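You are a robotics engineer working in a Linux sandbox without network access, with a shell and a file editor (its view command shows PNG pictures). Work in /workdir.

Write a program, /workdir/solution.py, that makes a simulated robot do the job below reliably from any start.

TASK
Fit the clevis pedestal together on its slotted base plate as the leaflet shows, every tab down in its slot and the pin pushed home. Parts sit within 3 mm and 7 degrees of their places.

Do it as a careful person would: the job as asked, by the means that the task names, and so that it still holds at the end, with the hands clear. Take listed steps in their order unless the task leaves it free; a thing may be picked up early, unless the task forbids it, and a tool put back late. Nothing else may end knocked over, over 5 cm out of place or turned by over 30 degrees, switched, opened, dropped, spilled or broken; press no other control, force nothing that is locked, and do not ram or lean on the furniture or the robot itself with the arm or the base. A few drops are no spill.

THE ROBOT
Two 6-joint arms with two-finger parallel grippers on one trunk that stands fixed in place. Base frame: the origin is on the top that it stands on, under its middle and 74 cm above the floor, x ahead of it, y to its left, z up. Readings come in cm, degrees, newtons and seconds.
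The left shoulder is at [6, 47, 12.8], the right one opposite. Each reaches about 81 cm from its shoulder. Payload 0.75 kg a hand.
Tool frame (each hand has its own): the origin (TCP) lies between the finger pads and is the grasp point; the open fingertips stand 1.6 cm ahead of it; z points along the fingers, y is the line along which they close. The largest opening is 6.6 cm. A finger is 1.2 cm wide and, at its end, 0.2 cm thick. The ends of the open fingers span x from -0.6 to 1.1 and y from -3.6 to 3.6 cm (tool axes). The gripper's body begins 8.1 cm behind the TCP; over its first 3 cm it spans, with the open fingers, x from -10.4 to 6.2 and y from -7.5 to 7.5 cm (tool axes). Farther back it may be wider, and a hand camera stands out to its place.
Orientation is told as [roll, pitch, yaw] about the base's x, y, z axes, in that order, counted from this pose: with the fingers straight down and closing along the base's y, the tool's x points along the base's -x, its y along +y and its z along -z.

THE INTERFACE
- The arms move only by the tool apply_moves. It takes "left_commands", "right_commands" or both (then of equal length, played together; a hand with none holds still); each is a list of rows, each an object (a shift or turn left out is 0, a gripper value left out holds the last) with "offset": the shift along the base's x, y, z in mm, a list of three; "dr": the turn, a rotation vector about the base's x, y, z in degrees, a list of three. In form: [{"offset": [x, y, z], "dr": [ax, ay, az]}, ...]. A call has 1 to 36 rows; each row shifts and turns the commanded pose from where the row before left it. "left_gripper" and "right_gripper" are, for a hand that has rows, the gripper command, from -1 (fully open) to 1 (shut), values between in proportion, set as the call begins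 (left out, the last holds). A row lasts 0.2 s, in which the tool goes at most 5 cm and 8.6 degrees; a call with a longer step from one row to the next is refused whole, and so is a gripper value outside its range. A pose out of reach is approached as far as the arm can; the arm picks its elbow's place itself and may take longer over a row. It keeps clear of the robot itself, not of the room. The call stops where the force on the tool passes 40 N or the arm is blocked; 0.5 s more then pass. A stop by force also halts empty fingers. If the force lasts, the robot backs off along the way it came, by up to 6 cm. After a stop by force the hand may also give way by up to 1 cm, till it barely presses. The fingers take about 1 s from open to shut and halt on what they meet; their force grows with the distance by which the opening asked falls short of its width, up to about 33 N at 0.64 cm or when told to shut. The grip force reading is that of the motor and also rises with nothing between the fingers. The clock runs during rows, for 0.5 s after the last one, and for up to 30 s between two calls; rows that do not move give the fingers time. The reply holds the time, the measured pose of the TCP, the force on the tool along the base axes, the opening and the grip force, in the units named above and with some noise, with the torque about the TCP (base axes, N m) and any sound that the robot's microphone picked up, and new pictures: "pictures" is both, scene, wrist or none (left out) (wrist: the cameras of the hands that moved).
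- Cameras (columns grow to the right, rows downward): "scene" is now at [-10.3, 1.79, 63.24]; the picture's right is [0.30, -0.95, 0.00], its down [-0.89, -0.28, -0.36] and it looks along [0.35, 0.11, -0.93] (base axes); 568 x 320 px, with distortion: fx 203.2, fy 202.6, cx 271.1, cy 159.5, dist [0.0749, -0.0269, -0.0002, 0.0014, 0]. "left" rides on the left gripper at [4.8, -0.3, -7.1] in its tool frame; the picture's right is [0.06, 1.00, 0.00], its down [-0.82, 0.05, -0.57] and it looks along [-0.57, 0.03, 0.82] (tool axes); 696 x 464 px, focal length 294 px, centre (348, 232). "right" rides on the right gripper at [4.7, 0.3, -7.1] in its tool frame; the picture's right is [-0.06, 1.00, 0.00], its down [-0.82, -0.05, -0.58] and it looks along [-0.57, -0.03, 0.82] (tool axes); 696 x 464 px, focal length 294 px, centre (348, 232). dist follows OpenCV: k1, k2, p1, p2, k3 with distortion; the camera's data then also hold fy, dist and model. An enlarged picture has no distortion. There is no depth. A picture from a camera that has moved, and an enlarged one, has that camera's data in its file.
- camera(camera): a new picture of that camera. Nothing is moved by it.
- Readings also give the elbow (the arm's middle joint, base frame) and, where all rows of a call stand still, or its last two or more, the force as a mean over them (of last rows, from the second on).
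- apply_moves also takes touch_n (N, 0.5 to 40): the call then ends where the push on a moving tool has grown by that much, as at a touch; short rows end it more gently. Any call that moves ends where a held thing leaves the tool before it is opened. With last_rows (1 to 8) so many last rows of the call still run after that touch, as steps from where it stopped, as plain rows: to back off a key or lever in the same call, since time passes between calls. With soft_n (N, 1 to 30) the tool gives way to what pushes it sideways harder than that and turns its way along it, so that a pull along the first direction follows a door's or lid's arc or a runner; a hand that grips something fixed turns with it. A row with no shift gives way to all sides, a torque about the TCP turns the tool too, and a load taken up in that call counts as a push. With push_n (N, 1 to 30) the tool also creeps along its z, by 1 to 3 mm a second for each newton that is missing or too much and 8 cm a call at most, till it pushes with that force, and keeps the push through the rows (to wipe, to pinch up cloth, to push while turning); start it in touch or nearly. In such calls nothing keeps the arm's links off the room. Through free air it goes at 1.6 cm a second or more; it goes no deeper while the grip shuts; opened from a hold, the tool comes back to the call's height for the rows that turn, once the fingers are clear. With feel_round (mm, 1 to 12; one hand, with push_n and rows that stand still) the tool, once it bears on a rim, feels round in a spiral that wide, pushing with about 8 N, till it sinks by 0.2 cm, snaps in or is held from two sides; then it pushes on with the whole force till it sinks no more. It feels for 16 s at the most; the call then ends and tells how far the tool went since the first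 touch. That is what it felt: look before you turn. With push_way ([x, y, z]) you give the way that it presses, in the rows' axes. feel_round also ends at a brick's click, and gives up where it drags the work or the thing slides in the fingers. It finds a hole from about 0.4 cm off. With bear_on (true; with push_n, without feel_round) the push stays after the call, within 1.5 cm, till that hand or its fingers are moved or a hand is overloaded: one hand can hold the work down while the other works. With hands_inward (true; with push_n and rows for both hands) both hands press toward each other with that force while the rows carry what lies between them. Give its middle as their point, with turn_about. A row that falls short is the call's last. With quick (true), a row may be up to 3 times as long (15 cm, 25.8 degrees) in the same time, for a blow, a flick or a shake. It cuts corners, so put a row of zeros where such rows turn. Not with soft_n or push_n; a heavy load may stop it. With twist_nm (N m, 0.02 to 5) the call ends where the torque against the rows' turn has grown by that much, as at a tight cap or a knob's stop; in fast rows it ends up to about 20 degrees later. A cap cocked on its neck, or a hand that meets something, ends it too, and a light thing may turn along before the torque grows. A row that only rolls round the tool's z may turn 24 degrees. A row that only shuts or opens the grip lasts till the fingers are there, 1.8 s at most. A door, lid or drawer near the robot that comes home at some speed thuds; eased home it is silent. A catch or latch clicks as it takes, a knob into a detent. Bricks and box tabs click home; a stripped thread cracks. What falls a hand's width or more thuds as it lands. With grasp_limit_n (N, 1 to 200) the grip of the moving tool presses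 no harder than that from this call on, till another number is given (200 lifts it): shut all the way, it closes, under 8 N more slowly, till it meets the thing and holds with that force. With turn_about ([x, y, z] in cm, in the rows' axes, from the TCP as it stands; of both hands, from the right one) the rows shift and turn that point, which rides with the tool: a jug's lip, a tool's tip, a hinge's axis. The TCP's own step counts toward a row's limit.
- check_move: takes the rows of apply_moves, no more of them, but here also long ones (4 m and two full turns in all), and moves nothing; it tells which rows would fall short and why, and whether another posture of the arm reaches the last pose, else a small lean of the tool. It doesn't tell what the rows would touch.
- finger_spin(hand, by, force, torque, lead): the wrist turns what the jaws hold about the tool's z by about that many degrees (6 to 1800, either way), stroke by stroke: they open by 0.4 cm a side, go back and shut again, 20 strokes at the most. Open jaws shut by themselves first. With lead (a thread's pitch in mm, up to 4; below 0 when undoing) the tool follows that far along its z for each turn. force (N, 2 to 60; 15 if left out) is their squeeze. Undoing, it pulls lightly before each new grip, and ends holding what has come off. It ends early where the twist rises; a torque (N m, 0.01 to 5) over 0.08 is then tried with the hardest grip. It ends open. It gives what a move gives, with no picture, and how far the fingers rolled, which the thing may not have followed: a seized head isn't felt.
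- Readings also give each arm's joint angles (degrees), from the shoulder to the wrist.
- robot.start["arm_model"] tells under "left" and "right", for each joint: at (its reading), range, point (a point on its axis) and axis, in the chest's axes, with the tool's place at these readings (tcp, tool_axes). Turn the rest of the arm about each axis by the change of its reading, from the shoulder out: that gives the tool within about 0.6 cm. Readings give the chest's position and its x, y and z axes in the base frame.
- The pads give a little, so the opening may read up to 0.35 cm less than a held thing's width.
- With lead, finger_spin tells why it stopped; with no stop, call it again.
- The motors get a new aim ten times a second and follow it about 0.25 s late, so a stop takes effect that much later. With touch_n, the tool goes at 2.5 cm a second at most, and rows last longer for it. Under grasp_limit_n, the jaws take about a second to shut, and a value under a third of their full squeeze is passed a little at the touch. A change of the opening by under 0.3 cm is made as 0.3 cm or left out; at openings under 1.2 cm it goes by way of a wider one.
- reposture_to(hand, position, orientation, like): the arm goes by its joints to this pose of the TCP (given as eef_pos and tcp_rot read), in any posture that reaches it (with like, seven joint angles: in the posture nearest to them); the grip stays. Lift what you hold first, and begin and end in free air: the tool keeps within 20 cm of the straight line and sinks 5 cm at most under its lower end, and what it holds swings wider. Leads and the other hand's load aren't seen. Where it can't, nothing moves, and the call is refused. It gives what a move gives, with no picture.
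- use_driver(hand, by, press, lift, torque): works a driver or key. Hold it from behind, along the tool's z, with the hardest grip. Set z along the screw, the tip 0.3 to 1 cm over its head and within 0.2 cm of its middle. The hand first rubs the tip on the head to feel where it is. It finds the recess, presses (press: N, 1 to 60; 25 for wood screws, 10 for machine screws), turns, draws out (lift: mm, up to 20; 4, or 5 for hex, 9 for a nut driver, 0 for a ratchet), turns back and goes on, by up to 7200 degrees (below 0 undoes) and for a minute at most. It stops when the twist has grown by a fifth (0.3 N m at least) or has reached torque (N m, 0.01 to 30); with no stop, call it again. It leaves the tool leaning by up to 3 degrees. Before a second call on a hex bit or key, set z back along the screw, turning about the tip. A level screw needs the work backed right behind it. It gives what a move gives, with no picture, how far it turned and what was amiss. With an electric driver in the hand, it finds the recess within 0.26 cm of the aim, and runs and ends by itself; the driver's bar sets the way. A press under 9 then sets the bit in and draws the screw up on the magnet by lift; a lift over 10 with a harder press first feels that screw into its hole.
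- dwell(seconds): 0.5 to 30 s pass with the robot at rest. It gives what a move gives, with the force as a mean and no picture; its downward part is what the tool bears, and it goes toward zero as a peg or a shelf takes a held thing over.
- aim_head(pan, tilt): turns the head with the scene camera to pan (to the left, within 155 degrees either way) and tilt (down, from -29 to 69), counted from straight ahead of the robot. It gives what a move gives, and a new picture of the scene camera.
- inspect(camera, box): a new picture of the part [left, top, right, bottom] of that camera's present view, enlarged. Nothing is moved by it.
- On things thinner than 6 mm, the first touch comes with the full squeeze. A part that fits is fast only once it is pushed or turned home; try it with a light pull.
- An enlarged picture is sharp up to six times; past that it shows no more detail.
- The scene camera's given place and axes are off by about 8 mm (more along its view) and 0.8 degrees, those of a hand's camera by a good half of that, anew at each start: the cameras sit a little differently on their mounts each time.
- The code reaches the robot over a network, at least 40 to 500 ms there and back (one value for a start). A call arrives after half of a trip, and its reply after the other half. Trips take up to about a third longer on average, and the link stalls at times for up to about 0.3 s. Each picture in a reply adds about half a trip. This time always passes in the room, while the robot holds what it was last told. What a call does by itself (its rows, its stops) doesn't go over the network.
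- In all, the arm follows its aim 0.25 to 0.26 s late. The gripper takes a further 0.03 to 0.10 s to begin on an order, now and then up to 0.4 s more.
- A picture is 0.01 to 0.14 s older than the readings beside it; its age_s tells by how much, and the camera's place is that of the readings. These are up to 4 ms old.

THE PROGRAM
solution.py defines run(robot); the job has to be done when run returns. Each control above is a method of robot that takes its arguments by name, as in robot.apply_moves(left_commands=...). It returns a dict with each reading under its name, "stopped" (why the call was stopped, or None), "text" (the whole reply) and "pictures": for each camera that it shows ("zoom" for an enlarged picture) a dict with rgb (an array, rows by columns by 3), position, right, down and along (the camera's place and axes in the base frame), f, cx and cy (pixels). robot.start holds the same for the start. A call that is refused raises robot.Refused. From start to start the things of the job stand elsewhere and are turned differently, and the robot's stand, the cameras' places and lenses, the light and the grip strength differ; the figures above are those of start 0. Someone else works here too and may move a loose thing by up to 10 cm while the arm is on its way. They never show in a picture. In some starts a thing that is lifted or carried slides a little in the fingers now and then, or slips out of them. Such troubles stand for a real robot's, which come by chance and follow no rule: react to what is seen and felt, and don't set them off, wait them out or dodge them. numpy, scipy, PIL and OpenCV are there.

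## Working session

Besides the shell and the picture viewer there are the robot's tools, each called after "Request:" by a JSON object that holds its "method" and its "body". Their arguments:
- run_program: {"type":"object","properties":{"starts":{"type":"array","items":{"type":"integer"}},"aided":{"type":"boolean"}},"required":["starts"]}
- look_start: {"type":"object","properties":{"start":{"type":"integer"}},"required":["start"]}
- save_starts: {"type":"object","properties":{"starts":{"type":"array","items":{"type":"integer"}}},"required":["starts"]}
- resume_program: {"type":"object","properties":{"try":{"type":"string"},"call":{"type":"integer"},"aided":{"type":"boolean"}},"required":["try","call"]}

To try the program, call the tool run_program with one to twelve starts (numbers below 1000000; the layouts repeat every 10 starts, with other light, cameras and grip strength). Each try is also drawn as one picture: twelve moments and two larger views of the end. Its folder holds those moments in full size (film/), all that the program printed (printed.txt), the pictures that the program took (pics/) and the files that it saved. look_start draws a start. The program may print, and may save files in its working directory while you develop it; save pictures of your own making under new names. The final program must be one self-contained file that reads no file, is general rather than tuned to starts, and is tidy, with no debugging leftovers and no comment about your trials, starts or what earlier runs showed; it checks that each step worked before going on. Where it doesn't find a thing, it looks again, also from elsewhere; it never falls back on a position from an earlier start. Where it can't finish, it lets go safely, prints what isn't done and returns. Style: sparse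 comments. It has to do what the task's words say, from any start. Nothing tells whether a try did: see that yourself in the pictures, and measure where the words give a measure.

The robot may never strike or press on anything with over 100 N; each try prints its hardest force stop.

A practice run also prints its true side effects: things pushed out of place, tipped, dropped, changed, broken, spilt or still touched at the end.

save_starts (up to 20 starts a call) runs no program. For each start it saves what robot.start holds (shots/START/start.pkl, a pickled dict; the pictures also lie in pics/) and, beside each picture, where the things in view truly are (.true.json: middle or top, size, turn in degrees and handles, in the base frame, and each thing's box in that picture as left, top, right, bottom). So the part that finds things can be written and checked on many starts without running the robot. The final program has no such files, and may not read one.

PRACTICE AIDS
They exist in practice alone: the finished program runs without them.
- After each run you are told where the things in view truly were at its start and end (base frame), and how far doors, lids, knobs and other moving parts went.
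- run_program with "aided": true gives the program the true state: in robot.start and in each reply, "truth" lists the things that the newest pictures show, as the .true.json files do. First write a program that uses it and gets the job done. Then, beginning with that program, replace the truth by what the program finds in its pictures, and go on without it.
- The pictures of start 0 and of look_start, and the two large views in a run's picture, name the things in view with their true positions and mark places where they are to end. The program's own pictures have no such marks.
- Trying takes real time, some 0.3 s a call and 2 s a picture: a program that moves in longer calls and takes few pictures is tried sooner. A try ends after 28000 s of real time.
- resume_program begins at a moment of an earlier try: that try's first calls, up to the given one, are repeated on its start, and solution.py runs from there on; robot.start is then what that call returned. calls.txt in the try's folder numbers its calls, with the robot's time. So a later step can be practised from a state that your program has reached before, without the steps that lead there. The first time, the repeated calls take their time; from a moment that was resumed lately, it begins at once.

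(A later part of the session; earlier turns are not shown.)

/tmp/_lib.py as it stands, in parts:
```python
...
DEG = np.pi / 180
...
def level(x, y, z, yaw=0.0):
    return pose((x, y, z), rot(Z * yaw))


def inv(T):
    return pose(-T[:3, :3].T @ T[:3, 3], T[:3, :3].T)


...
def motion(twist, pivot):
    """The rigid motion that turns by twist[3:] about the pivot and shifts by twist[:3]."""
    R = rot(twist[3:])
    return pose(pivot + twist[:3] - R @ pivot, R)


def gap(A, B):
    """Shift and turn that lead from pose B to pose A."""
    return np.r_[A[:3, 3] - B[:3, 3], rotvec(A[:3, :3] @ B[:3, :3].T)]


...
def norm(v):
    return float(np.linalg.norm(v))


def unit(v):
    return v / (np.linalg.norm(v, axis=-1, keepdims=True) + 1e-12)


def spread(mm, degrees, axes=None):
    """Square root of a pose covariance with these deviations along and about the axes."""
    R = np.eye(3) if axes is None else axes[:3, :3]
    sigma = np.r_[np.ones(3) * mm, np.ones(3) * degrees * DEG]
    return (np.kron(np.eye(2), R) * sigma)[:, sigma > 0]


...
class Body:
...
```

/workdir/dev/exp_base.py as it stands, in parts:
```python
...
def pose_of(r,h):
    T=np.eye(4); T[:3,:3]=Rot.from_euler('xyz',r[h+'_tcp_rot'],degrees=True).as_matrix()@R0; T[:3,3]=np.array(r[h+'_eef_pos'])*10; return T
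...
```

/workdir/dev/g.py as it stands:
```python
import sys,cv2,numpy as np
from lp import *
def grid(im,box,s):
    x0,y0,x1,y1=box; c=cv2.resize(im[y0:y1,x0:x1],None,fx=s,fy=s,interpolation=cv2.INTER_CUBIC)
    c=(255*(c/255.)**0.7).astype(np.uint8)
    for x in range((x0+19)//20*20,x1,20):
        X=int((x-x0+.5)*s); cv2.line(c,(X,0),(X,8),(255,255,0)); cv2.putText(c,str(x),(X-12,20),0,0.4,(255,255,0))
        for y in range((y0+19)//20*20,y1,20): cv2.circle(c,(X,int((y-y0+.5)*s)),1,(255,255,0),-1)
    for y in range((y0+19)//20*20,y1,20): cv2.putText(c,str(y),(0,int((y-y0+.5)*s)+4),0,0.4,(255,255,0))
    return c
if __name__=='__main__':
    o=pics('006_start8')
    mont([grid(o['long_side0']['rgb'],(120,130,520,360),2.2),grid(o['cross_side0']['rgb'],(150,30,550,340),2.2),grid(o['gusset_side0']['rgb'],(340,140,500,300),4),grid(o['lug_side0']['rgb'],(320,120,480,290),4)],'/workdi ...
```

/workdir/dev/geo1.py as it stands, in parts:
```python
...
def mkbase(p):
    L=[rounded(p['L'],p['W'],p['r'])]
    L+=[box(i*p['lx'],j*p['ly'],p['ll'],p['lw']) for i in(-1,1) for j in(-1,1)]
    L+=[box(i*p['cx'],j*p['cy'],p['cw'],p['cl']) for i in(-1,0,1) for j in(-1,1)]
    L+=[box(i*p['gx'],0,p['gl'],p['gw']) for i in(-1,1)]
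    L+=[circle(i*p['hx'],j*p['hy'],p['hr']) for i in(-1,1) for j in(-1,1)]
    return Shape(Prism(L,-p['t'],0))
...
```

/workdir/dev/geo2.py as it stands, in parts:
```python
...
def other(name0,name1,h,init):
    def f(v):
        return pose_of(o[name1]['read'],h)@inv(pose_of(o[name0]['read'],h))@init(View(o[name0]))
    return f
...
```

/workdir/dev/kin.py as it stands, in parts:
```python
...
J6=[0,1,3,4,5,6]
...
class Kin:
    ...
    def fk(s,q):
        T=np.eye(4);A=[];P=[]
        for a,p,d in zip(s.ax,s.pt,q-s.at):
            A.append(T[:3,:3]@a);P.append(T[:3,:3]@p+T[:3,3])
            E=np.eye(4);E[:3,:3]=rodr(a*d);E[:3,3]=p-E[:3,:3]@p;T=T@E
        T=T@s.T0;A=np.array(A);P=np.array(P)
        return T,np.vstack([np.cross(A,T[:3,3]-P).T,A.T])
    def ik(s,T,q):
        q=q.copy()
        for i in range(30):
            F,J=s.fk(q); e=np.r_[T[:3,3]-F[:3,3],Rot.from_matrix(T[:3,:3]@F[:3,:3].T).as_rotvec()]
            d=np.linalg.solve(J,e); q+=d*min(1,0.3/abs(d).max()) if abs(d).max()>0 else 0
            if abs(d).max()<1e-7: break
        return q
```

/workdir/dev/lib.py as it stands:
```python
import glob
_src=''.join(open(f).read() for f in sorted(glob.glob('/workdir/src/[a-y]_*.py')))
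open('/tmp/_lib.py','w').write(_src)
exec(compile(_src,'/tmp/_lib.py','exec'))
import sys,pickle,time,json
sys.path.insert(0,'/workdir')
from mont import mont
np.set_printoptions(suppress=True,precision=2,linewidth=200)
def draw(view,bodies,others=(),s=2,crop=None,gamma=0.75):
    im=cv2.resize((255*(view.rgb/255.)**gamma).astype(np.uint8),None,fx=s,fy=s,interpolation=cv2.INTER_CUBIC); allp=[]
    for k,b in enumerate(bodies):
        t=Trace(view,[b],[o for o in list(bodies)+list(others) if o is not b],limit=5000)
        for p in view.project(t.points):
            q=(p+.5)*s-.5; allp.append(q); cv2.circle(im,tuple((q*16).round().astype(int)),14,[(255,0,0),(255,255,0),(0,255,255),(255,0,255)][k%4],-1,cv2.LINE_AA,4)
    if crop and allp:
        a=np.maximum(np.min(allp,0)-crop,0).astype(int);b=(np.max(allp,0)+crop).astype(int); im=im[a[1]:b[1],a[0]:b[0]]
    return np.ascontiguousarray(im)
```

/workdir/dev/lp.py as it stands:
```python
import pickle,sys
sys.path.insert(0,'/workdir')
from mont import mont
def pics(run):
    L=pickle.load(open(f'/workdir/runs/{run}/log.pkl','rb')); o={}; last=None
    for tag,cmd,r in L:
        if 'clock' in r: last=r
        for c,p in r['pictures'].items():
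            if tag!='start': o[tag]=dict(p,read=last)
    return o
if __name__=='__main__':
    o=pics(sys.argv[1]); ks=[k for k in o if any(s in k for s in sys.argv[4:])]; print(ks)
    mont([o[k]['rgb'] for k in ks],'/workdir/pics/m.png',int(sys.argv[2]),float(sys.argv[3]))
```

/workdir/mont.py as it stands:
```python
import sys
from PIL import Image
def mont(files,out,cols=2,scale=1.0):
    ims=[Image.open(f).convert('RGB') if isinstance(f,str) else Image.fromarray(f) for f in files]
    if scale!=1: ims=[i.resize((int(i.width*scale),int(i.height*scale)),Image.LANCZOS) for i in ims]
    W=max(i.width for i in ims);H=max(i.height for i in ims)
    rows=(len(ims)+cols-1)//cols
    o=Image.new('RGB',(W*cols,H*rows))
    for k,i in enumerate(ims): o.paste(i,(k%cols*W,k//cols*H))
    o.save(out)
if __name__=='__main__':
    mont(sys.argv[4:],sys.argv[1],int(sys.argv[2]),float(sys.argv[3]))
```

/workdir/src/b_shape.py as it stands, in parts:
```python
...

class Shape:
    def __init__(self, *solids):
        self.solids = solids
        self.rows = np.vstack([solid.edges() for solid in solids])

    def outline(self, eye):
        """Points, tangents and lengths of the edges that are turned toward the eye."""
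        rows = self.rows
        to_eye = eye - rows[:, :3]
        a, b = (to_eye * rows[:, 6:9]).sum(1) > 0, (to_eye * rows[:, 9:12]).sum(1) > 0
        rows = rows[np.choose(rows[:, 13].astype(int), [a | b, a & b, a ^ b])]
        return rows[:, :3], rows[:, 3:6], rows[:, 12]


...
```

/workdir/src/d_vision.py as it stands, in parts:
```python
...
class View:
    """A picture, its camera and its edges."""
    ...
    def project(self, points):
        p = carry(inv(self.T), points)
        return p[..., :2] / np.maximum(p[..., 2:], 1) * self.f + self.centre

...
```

View /workdir/pics/m.png

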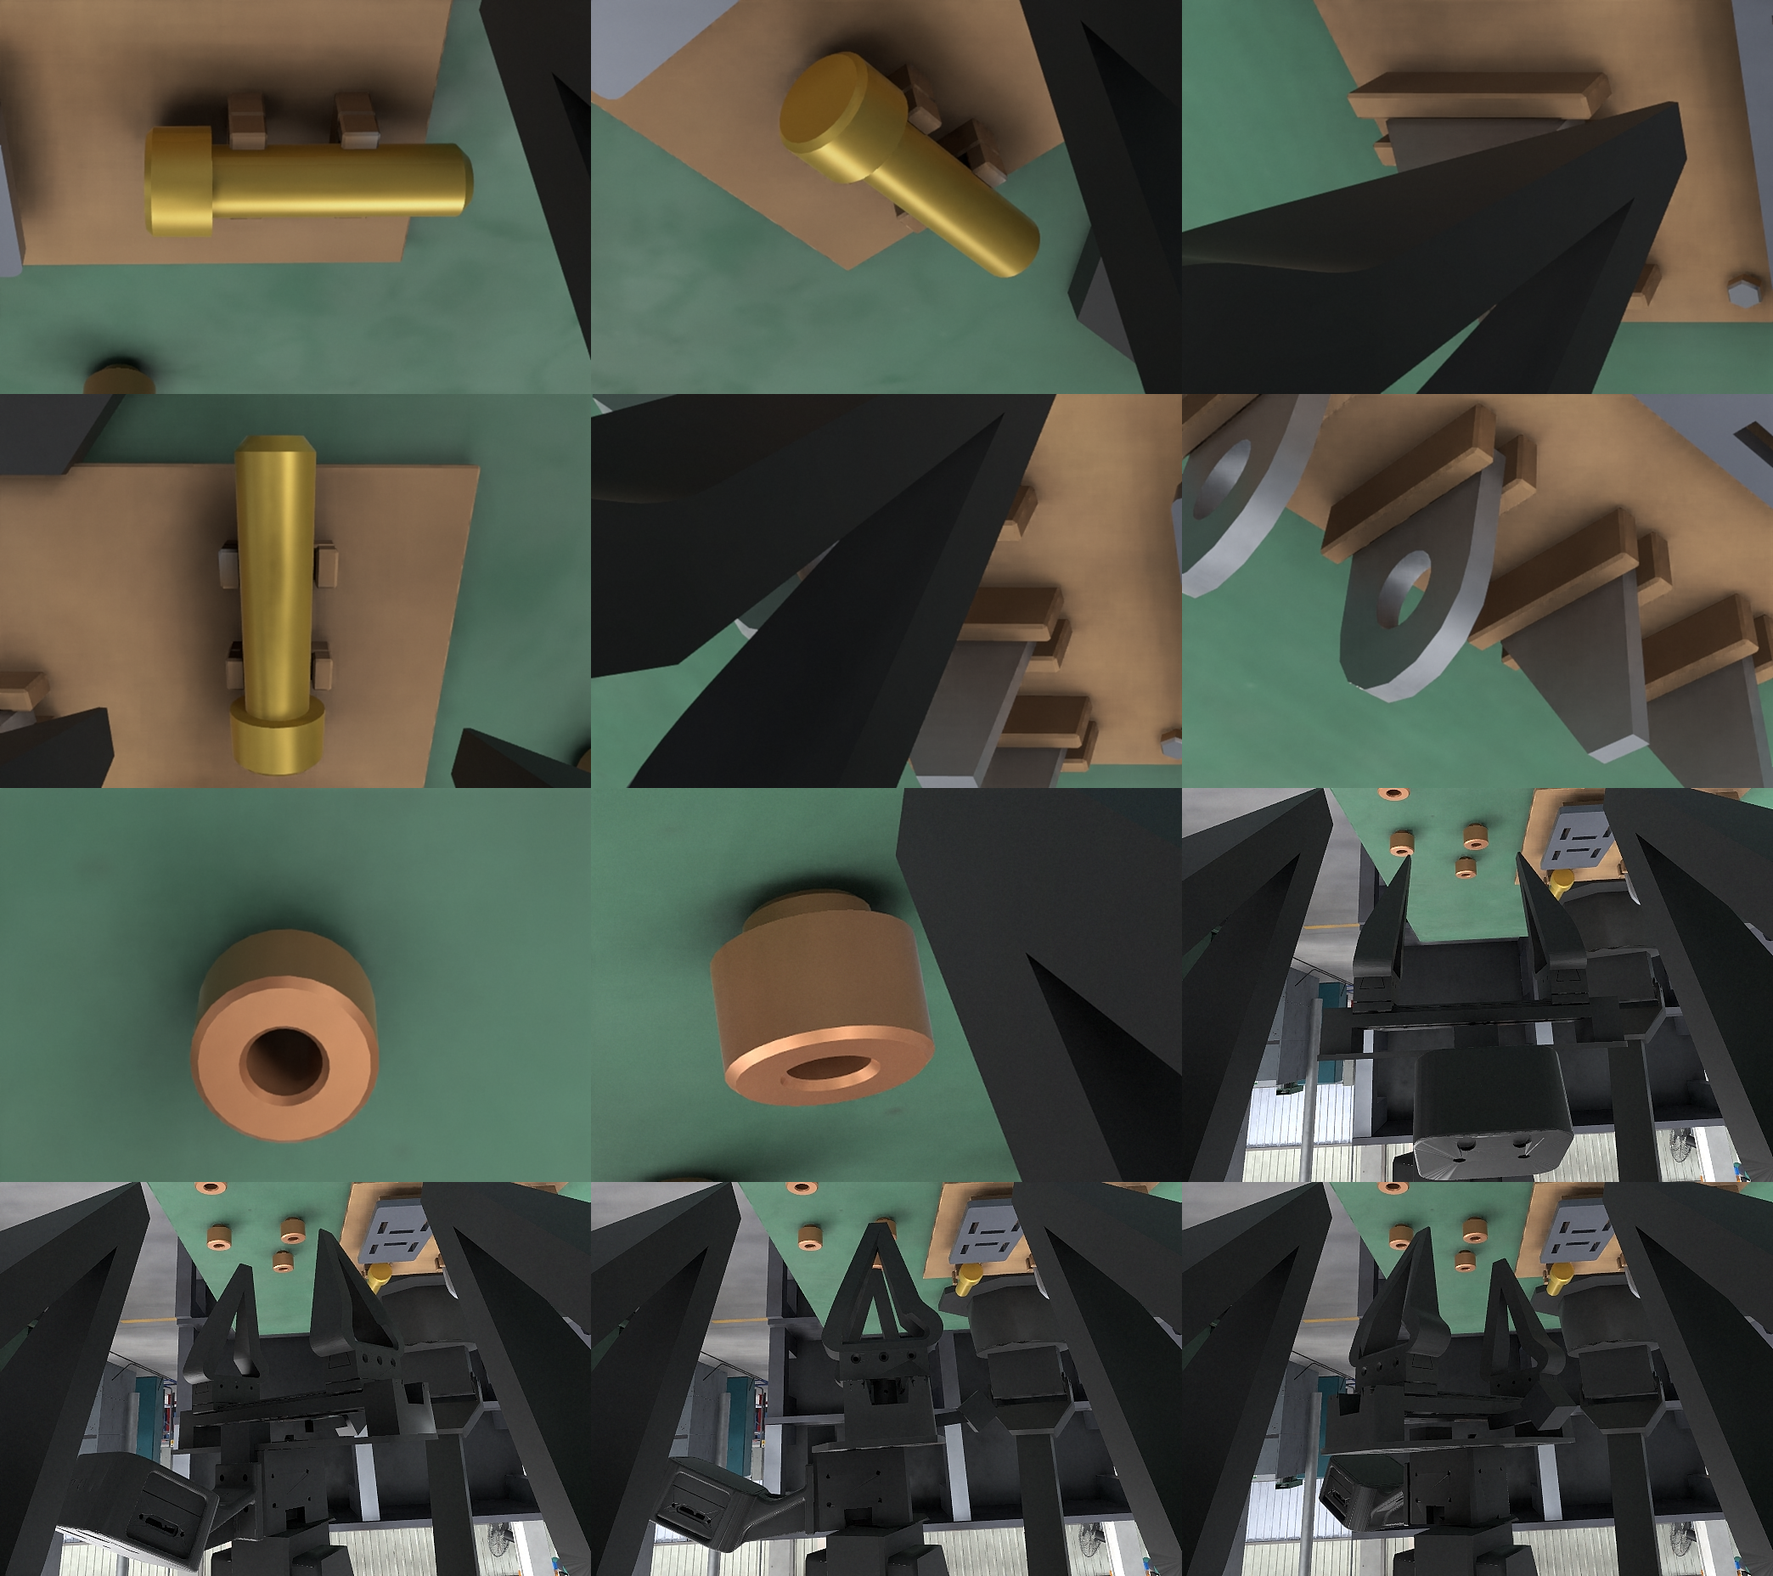

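```bash
cd /workdir
cd dev; cat > cal1.py <<'E'
from geo1 import *
from exp_base import pose_of
from kin import Kin,J6
par=dict(L=190,W=130,r=3.5,lx=23,ly=18,ll=22.5,lw=5.5,cx=45,cy=40,cw=5.5,cl=16.5,gx=66,gl=24.5,gw=5.5,hx=78,hy=48,hr=7.2,t=6)
sh=mkbase(par); out={}
for run,B0 in (('007_start4',level(181,-6,6,84*DEG)),('007_start6',level(162,-20,6,96*DEG))):
    o=pics(run); st=pickle.load(open(f'../runs/{run}/log.pkl','rb'))[0][2]
    for k,p in o.items():
        if not k.startswith('cal'): continue
        h=k.split('_')[1]; v=View(p); M=inv(pose_of(st,h))@View(st['pictures'][h]).told; tool=v.told@inv(M)
        B=Body(sh,B0); f=fit([v],[B],[],spread(6,2.5),pivot=tool[:3,3],crowd=3000,rounds=7)
        v.T=inv(f.move)@v.T; f=fit([v],[B],[],spread(6,2.5),pivot=tool[:3,3],tries=0); v.T=inv(f.move)@v.T
        g=gap(v.T@inv(M),tool); out.setdefault((run,h),[]).append((v.T,v.told,M,p['read'],f.share,f.cov,st))
        print(run[-1],k[4:],tool[:3,3].round(),p['read'][h+'_tcp_rot'][2],'|',g[:3].round(1),(g[3:]/DEG).round(2),round(f.share,2))
pickle.dump(out,open('cal.pkl','wb'))
E
python3 cal1.py | sed 's/  */ /g'
```

```text
4 right_00 [182. -70. 149.] 89.5 | [ 3. -8.4 13.7] [-0.65 -0.5 0.49] 0.86
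4 right_01 [183. -49. 103.] 90.1 | [ 3. -7.9 13.2] [-0.59 -0.44 0.63] 0.87
4 right_02 [183. -48. 63.] 90.1 | [ 2.6 -7.8 13.5] [-0.63 -0.41 0.73] 0.86
4 right_03 [189. -51. 59.] 89.9 | [ 2.7 -7.6 13.1] [-0.62 -0.39 0.73] 0.85
4 right_04 [184. -49. 58.] 90.2 | [ 2.7 -7.6 13.4] [-0.62 -0.39 0.75] 0.85
4 right_05 [183. -53. 62.] 90.1 | [ 2.7 -7.3 13.6] [-0.62 -0.42 0.74] 0.83
4 right_06 [182. 19. 86.] 90.2 | [ 1.9 -8.1 13.2] [-0.53 -0.6 0.52] 0.79
4 right_07 [178. -47. 82.] 124.8 | [ 6.4 -6.8 13.4] [-0.7 -0.22 0.61] 0.74
4 right_08 [183. -32. 87.] 45.2 | [-2.1 -5.5 13.5] [-0.68 -0.94 0.63] 0.73
4 right_09 [173. -12. 87.] 0.2 | [-3.7 -0.7 13.1] [-1. -1.13 0.63] 0.72
4 right_10 [173. -12. 87.] -29.6 | [-2.5 2.4 13.1] [-1.29 -1.08 0.62] 0.79
4 right_11 [ 260. -126. 104.] 109.7 | [ 5.3 -6.9 12.9] [-0.75 0.12 0.64] 0.75
4 right_12 [ 142. -191. 121.] 90.3 | [ 5. -7.8 13.5] [-0.61 -0.43 0.75] 0.91
4 right_13 [ 139. -300. 143.] 90.0 | [ 5.9 -8.4 13.9] [-0.79 -0.3 0.56] 0.93
4 left_00 [181. 60. 148.] -89.3 | [2.8 5.7 1.8] [ 0.73 -0.29 -2.53] 0.83
4 left_01 [183. 37. 102.] -90.0 | [2.7 4.9 1.8] [ 0.72 -0.34 -2.63] 0.82
4 left_02 [184. 37. 63.] -89.9 | [2.3 4.7 2. ] [ 0.77 -0.27 -2.74] 0.79
4 left_03 [189. 39. 59.] -90.0 | [2.4 4.7 1.8] [ 0.78 -0.21 -2.75] 0.81
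4 left_04 [183. 37. 59.] -90.3 | [2.3 4.8 2. ] [ 0.76 -0.26 -2.75] 0.8
4 left_05 [182. 41. 63.] -90.3 | [2.5 4.6 1.9] [ 0.75 -0.21 -2.7 ] 0.81
4 left_06 [181. -30. 86.] -90.4 | [2.8 4.7 2. ] [ 0.65 -0.34 -2.52] 0.77
4 left_07 [179. 36. 81.] -124.9 | [4.1 3.7 1.6] [ 0.9 -0.31 -2.62] 0.71
4 left_08 [181. 19. 87.] -45.5 | [0.5 4.3 1.8] [ 0.54 -0.27 -2.68] 0.71
4 left_09 [171. 0. 87.] -0.4 | [-0.4 1.9 2.1] [ 0.36 -0.36 -2.6 ] 0.69
4 left_10 [171. -1. 87.] 29.6 | [-0.4 0.7 2. ] [ 0.34 -0.53 -2.57] 0.74
4 left_11 [260. 116. 104.] -110.0 | [2.6 5.2 2.5] [ 1.18 -0.28 -2.67] 0.73
4 left_12 [141. 192. 119.] -90.5 | [2.6 4.2 1.1] [ 0.71 -0.24 -2.88] 0.79
4 left_13 [140. 302. 143.] -90.0 | [1.5 5.3 1.5] [ 1.03 -0.2 -2.6 ] 0.87
6 right_00 [163. -86. 156.] 89.3 | [-3.6 1. 0.8] [ 1.34 0.62 -1.63] 0.86
6 right_01 [165. -63. 109.] 89.7 | [-2.8 1.4 0.7] [ 1.29 0.64 -1.76] 0.84
6 right_02 [165. -62. 70.] 89.5 | [-2.5 1.5 0.8] [ 1.24 0.53 -1.94] 0.82
6 right_03 [170. -64. 67.] 89.8 | [-2.3 1.5 0.6] [ 1.23 0.54 -1.93] 0.82
6 right_04 [166. -63. 67.] 89.8 | [-2.5 1.6 0.5] [ 1.23 0.53 -1.93] 0.82
6 right_05 [164. -66. 71.] 89.7 | [-2.7 1.4 0.4] [ 1.25 0.52 -1.92] 0.82
6 right_06 [162. 3. 94.] 89.8 | [-1.9 0.8 0.4] [ 1.34 0.73 -1.65] 0.78
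6 right_07 [159. -61. 89.] 124.7 | [-1.3 3.9 0.5] [ 1.29 0.6 -1.84] 0.74
6 right_08 [163. -47. 94.] 45.0 | [-5.1 0.6 0.6] [ 1.26 0.75 -1.8 ] 0.76
6 right_09 [153. -26. 94.] 0.1 | [-8.2 2. 0.6] [ 1.26 0.96 -1.71] 0.73
6 right_10 [153. -26. 93.] -30.0 | [-9.2 3.6 0.4] [ 1.35 0.92 -1.72] 0.76
6 right_11 [ 240. -140. 113.] 110.0 | [-1.4 2.1 1.3] [ 1.37 0.16 -1.9 ] 0.76
6 right_12 [ 192. -192. 125.] 90.3 | [-3.5 1.8 1. ] [ 1.4 0.32 -1.81] 0.91
6 right_13 [ 186. -301. 149.] 90.2 | [-3.8 2.3 1.3] [ 1.56 -0.01 -1.71] 0.83
6 left_00 [162. 46. 144.] -89.3 | [ -5.4 -14.1 -6.3] [-2.55 0.46 -4.3 ] 0.84
6 left_01 [165. 24. 98.] -89.5 | [ -5.3 -14.4 -5.8] [-2.49 0.39 -4.17] 0.76
6 left_02 [165. 24. 61.] -89.5 | [ -4.7 -14.4 -5.9] [-2.43 0.37 -4.04] 0.71
6 left_03 [169. 25. 57.] -89.8 | [ -4.7 -14.5 -5.9] [-2.47 0.36 -4.01] 0.72
6 left_04 [163. 24. 56.] -89.9 | [ -4.9 -14.4 -6. ] [-2.44 0.36 -4.05] 0.72
6 left_05 [162. 27. 60.] -89.9 | [ -5.1 -14.4 -6.2] [-2.48 0.48 -4.07] 0.72
6 left_06 [163. -41. 84.] -89.9 | [ -5.6 -13.9 -6.2] [-2.55 0.51 -4.37] 0.74
6 left_07 [160. 23. 78.] -124.8 | [ -9.5 -13.5 -6.5] [-2.73 0.57 -4.1 ] 0.65
6 left_08 [162. 7. 85.] -45.2 | [ -0.5 -11.9 -6.5] [-2.2 0.57 -4.23] 0.67
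6 left_09 [153. -14. 83.] -0.4 | [ 0.7 -6.2 -6.6] [-2.1 1.12 -4.28] 0.64
6 left_10 [153. -14. 83.] 29.9 | [-0.5 -3.1 -6.8] [-2.13 1.3 -4.3 ] 0.63
6 left_11 [239. 102. 102.] -110.0 | [ -5.8 -14.7 -6.4] [-2.76 -0.12 -4.05] 0.71
6 left_12 [192. 193. 115.] -90.1 | [ -3.3 -14.7 -5.8] [-2.59 -0.17 -4.01] 0.82
6 left_13 [190. 300. 138.] -89.9 | [ -1.6 -15.1 -4.7] [-2.54 -0.67 -4.11] 0.82
```

```bash
cd /workdir/dev; cat > cal2.py <<'E'
from lib import *
from exp_base import pose_of
from kin import Kin,J6
from scipy.optimize import least_squares
out=pickle.load(open('cal.pkl','rb')); mounts={}
for (run,h),D in out.items():
  K=Kin(D[0][6],h)
  qs=[K.ik(d[1]@inv(d[2]),np.radians(np.array(d[3][h+'_joint angles'])[J6])) for d in D]
  for name,sig in (('off',np.r_[[2*DEG]*6,[3]*3,[.4*DEG]*3,.5,.5,.01,1e-5,1e-5,.3*DEG,[1e-7]*6]),('grav',np.r_[[2*DEG]*6,[3]*3,[.4*DEG]*3,.5,.5,.01,1e-5,1e-5,.3*DEG,[1*DEG/300]*6])):
    def res(z,show=False):
        p=z*sig; r=[]
        for d,q in zip(D,qs):
            J=K.fk(q)[1]
            tool=motion(p[12:18],np.array([170,0,0.]))@K.fk(q+p[:6]-p[18:]*J[2])[0]
            M=motion(p[6:12],d[2][:3,3])@d[2]
            g=gap(d[0]@inv(M),tool); r.append(np.r_[g[:3]/.3,g[3:]/DEG/.06])
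        if show: print(run,h,name,'rms',np.std(r,0)*[.3,.3,.3,.06,.06,.06],'\n   off',p[:6]/DEG,'mount',p[6:9],p[9:12]/DEG,'grav',p[18:]/DEG*300); mounts[run,h]=M
        return np.r_[np.ravel(r),z]
    res(least_squares(res,np.zeros(24)).x,True)
pickle.dump(mounts,open('mounts.pkl','wb'))
from g import grid,pics
o=pics('006_start8')
f=lambda im:np.clip(im.astype(float)*1.8,0,255).astype(np.uint8)
mont([grid(f(o['fing_right_-1']['rgb']),(0,140,696,464),2.6),grid(f(o['fing_right_0']['rgb']),(0,140,696,464),2.6)],'../pics/m.png',1)
print([o[k]['read']['right_width'] for k in('fing_right_-1','fing_right_0','fing_right_0.8')],o['long_own']['read']['right_width'],o['long_own']['read']['right_grasp_force'],o['boss_own']['read']['left_width'],o['lug_own']['read']['left_width'])
E
python3 cal2.py
```

```text
007_start4 right off rms [0.15 0.21 0.2  0.04 0.04 0.03] 
   off [ 0.    0.13 -0.8  -0.87  1.61  0.39] mount [ 6.98  0.57 -9.75] [-0.08 -0.51  0.01] grav [ 0. -0. -0. -0.  0.  0.]
007_start4 right grav rms [0.16 0.18 0.22 0.02 0.04 0.03] 
   off [ 0.    0.35 -0.59 -0.86  1.6   0.37] mount [ 7.    0.58 -9.99] [-0.06 -0.52  0.01] grav [ 0.   -0.11 -0.27 -0.07  0.05  0.  ]
007_start4 left off rms [0.19 0.24 0.26 0.08 0.04 0.05] 
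   off [-0.01 -0.12 -0.29 -0.79  0.84 -2.45] mount [2.75 0.68 0.36] [0.29 0.17 0.09] grav [-0. -0. -0.  0. -0.  0.]
007_start4 left grav rms [0.2  0.24 0.26 0.08 0.05 0.05] 
   off [-0.01  0.08 -0.33 -0.78  0.77 -2.46] mount [ 2.75  0.66 -0.13] [0.28 0.16 0.09] grav [ 0.   -0.09  0.05  0.23 -0.36  0.  ]
007_start6 right off rms [0.2  0.3  0.23 0.05 0.03 0.03] 
   off [ 0.18  0.08 -0.06  1.13 -1.18  0.54] mount [ 2.87 -2.51 -1.12] [0.1  0.1  0.06] grav [ 0.  0. -0. -0. -0.  0.]
007_start6 right grav rms [0.21 0.28 0.18 0.05 0.03 0.03] 
   off [ 0.19 -0.35  0.09  1.11 -1.04  0.6 ] mount [ 2.86 -2.57 -0.07] [0.08 0.11 0.06] grav [ 0.    0.2  -0.16 -0.11 -0.11  0.  ]
007_start6 left off rms [0.12 0.29 0.26 0.03 0.03 0.02] 
   off [ 0.27  0.11  0.28  1.49 -2.58 -4.55] mount [-7.06  0.9   4.14] [-0.36  0.07  0.18] grav [0. 0. 0. 0. 0. 0.]
007_start6 left grav rms [0.12 0.27 0.26 0.04 0.03 0.02] 
   off [ 0.27  0.11  0.03  1.49 -2.61 -4.54] mount [-7.07  0.88  4.  ] [-0.36  0.07  0.18] grav [ 0.    0.    0.3   0.12  0.09 -0.  ]
[6.59, 3.3, 0.61] 0.48 22.9 2.06 0.54
```

View /workdir/pics/m.png

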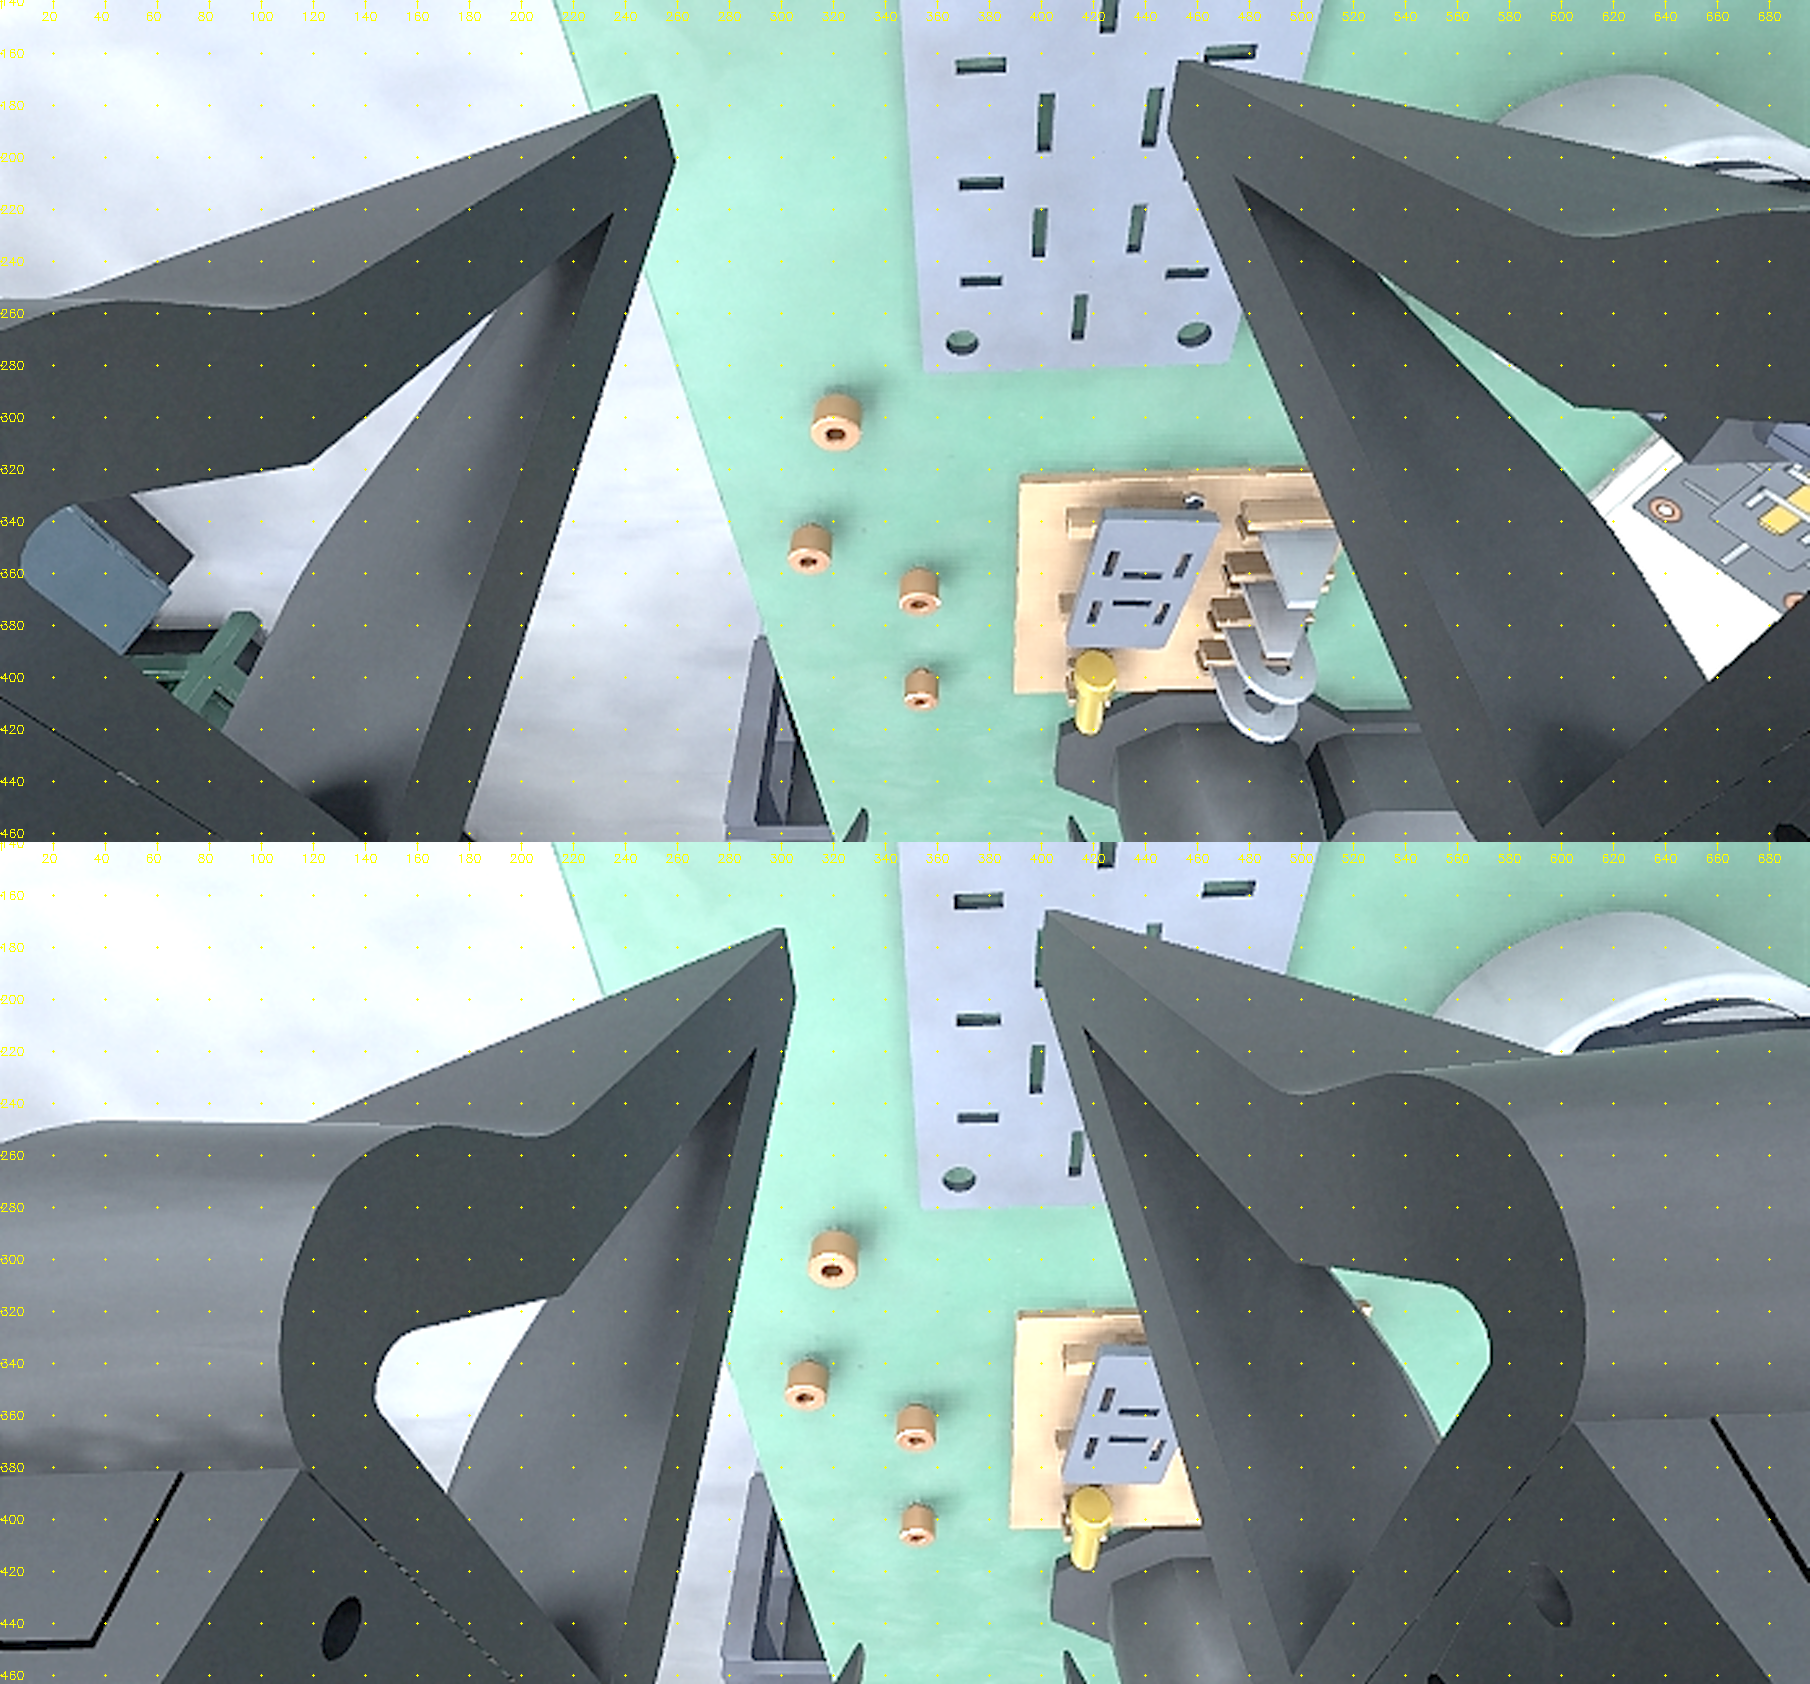

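```bash
cd /workdir/src; python3 - <<'E'
s=open('b_shape.py').read()
s=s.replace('''class Shape:
''','''class Wire:
    """A line that shows from every side and hides nothing."""

    def __init__(self, corners, step=2.0):
        self.corners, self.step = np.array(corners, float), step

    def edges(self):
        rows = []
        for a, b in zip(self.corners, self.corners[1:]):
            n = max(1, round(norm(b - a) / self.step))
            rows += [[*(a + (b - a) * (i + 0.5) / n), *unit(b - a), *Z, *-Z, norm(b - a) / n, 0] for i in range(n)]
        return np.array(rows)

    def hides(self, eye, points):
        return np.zeros(len(points), bool)


class Shape:
''')
open('b_shape.py','w').write(s)
E
cd ../dev; cat > fing.py <<'E'
from geo1 import *
from exp_base import pose_of
from scipy.optimize import least_squares
Ms={h:[] for h in('left','right')}; ST=[pickle.load(open(f'../shots/{s}/start.pkl','rb')) for s in range(20)]
for st in ST:
    for h in Ms: Ms[h].append(inv(pose_of(st,h))@View(st['pictures'][h]).told)
M={h:np.mean(Ms[h],0) for h in Ms}; print(M['right'][:3,3],M['left'][:3,3],np.std(Ms['right'],0)[:3,3])
o=pics('006_start8'); v=View(o['fing_right_-1']); v.T=M['right'].copy()
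def tri(obs,yfix=None):
    f=lambda p:np.ravel([v.project(np.array([p[0],s*(w/2+p[1])+p[3],p[2]]))-u for s,w,u in obs])
    return least_squares(f,[0,0,0,0]).x
k=lambda a,b,c,d:[(-1,65.9,a),(1,65.9,b),(-1,33,c),(1,33,d)]
for n,ob in dict(A=k((252,176),(453,163),(301,173),(402,166)),B=k((259.5,201),(448.5,190),(305.5,198),(400,193)),D=k((235,221),(474.5,206.5),(290.5,218),(416,210)),F=k((119,318),(604.5,295.5),(216.5,313.5),(497,301))).items(): print(n,tri(ob))
A=tri(k((252,176),(453,163),(301,173),(402,166)));B=tri(k((259.5,201),(448.5,190),(305.5,198),(400,193)))
v.T[:3,3]-=[(A[0]+B[0])/2,A[3],(A[2]+B[2])/2-16]; print('cam',v.eye)
def bp(u,y):
    r=v.T[:3,:3]@np.r_[(np.array(u)-v.centre)/v.f,1]; return v.eye+r*(y-v.eye[1])/r[1]
for n,u,y in [('A',(252,176),-33),('B',(259.5,201),-33),('C',(178,461),-33),('C2',(570,462),33),('D',(235,221),-33),('E',(592,457.5),33),('F',(119,318),-33),('G',(130,251),-33),('H',(170,248),-16.5),('H',(130,268),-16.5),('H',(108,335),-16.5),('H',(117,381),-16.5),('I',(160,327),-16.5),('I',(143,352),-16.5)]: print(n,bp(u,y))
E
python3 fing.py; python3 lp.py 007_start4 3 0.9 rackR_0 rackR_1 rackR_3 rackL_0 rackL_1 rackL_4 s_r s_l s_all
```

```text
[ 47.41   2.83 -71.01] [ 47.3   -2.83 -71.79] [0.39 0.24 0.57]
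A [ 8.47  0.13 19.78  1.76]
B [-1.19 -0.06 19.83  1.76]
D [2.77 1.62 1.28 1.75]
F [ 10.32   6.03 -39.36   1.78]
cam [ 43.77   1.07 -74.81]
A [  4.64 -33.    15.66]
B [ -5.28 -33.    16.46]
C [-18.2  -33.   -55.36]
C2 [-15.1   33.   -57.63]
D [  0.8  -33.    -5.81]
E [ -8.9   33.   -58.97]
F [ 12.   -33.   -47.97]
G [ 18.09 -33.   -40.53]
H [ 27.71 -16.5  -53.2 ]
H [ 29.51 -16.5  -57.95]
H [ 27.23 -16.5  -62.29]
H [ 24.07 -16.5  -63.82]
I [ 23.24 -16.5  -58.64]
I [ 23.39 -16.5  -61.12]
['s_all', 's_r', 's_l', 'rackR_0', 'rackR_1', 'rackR_3', 'rackL_0', 'rackL_1', 'rackL_4']
```

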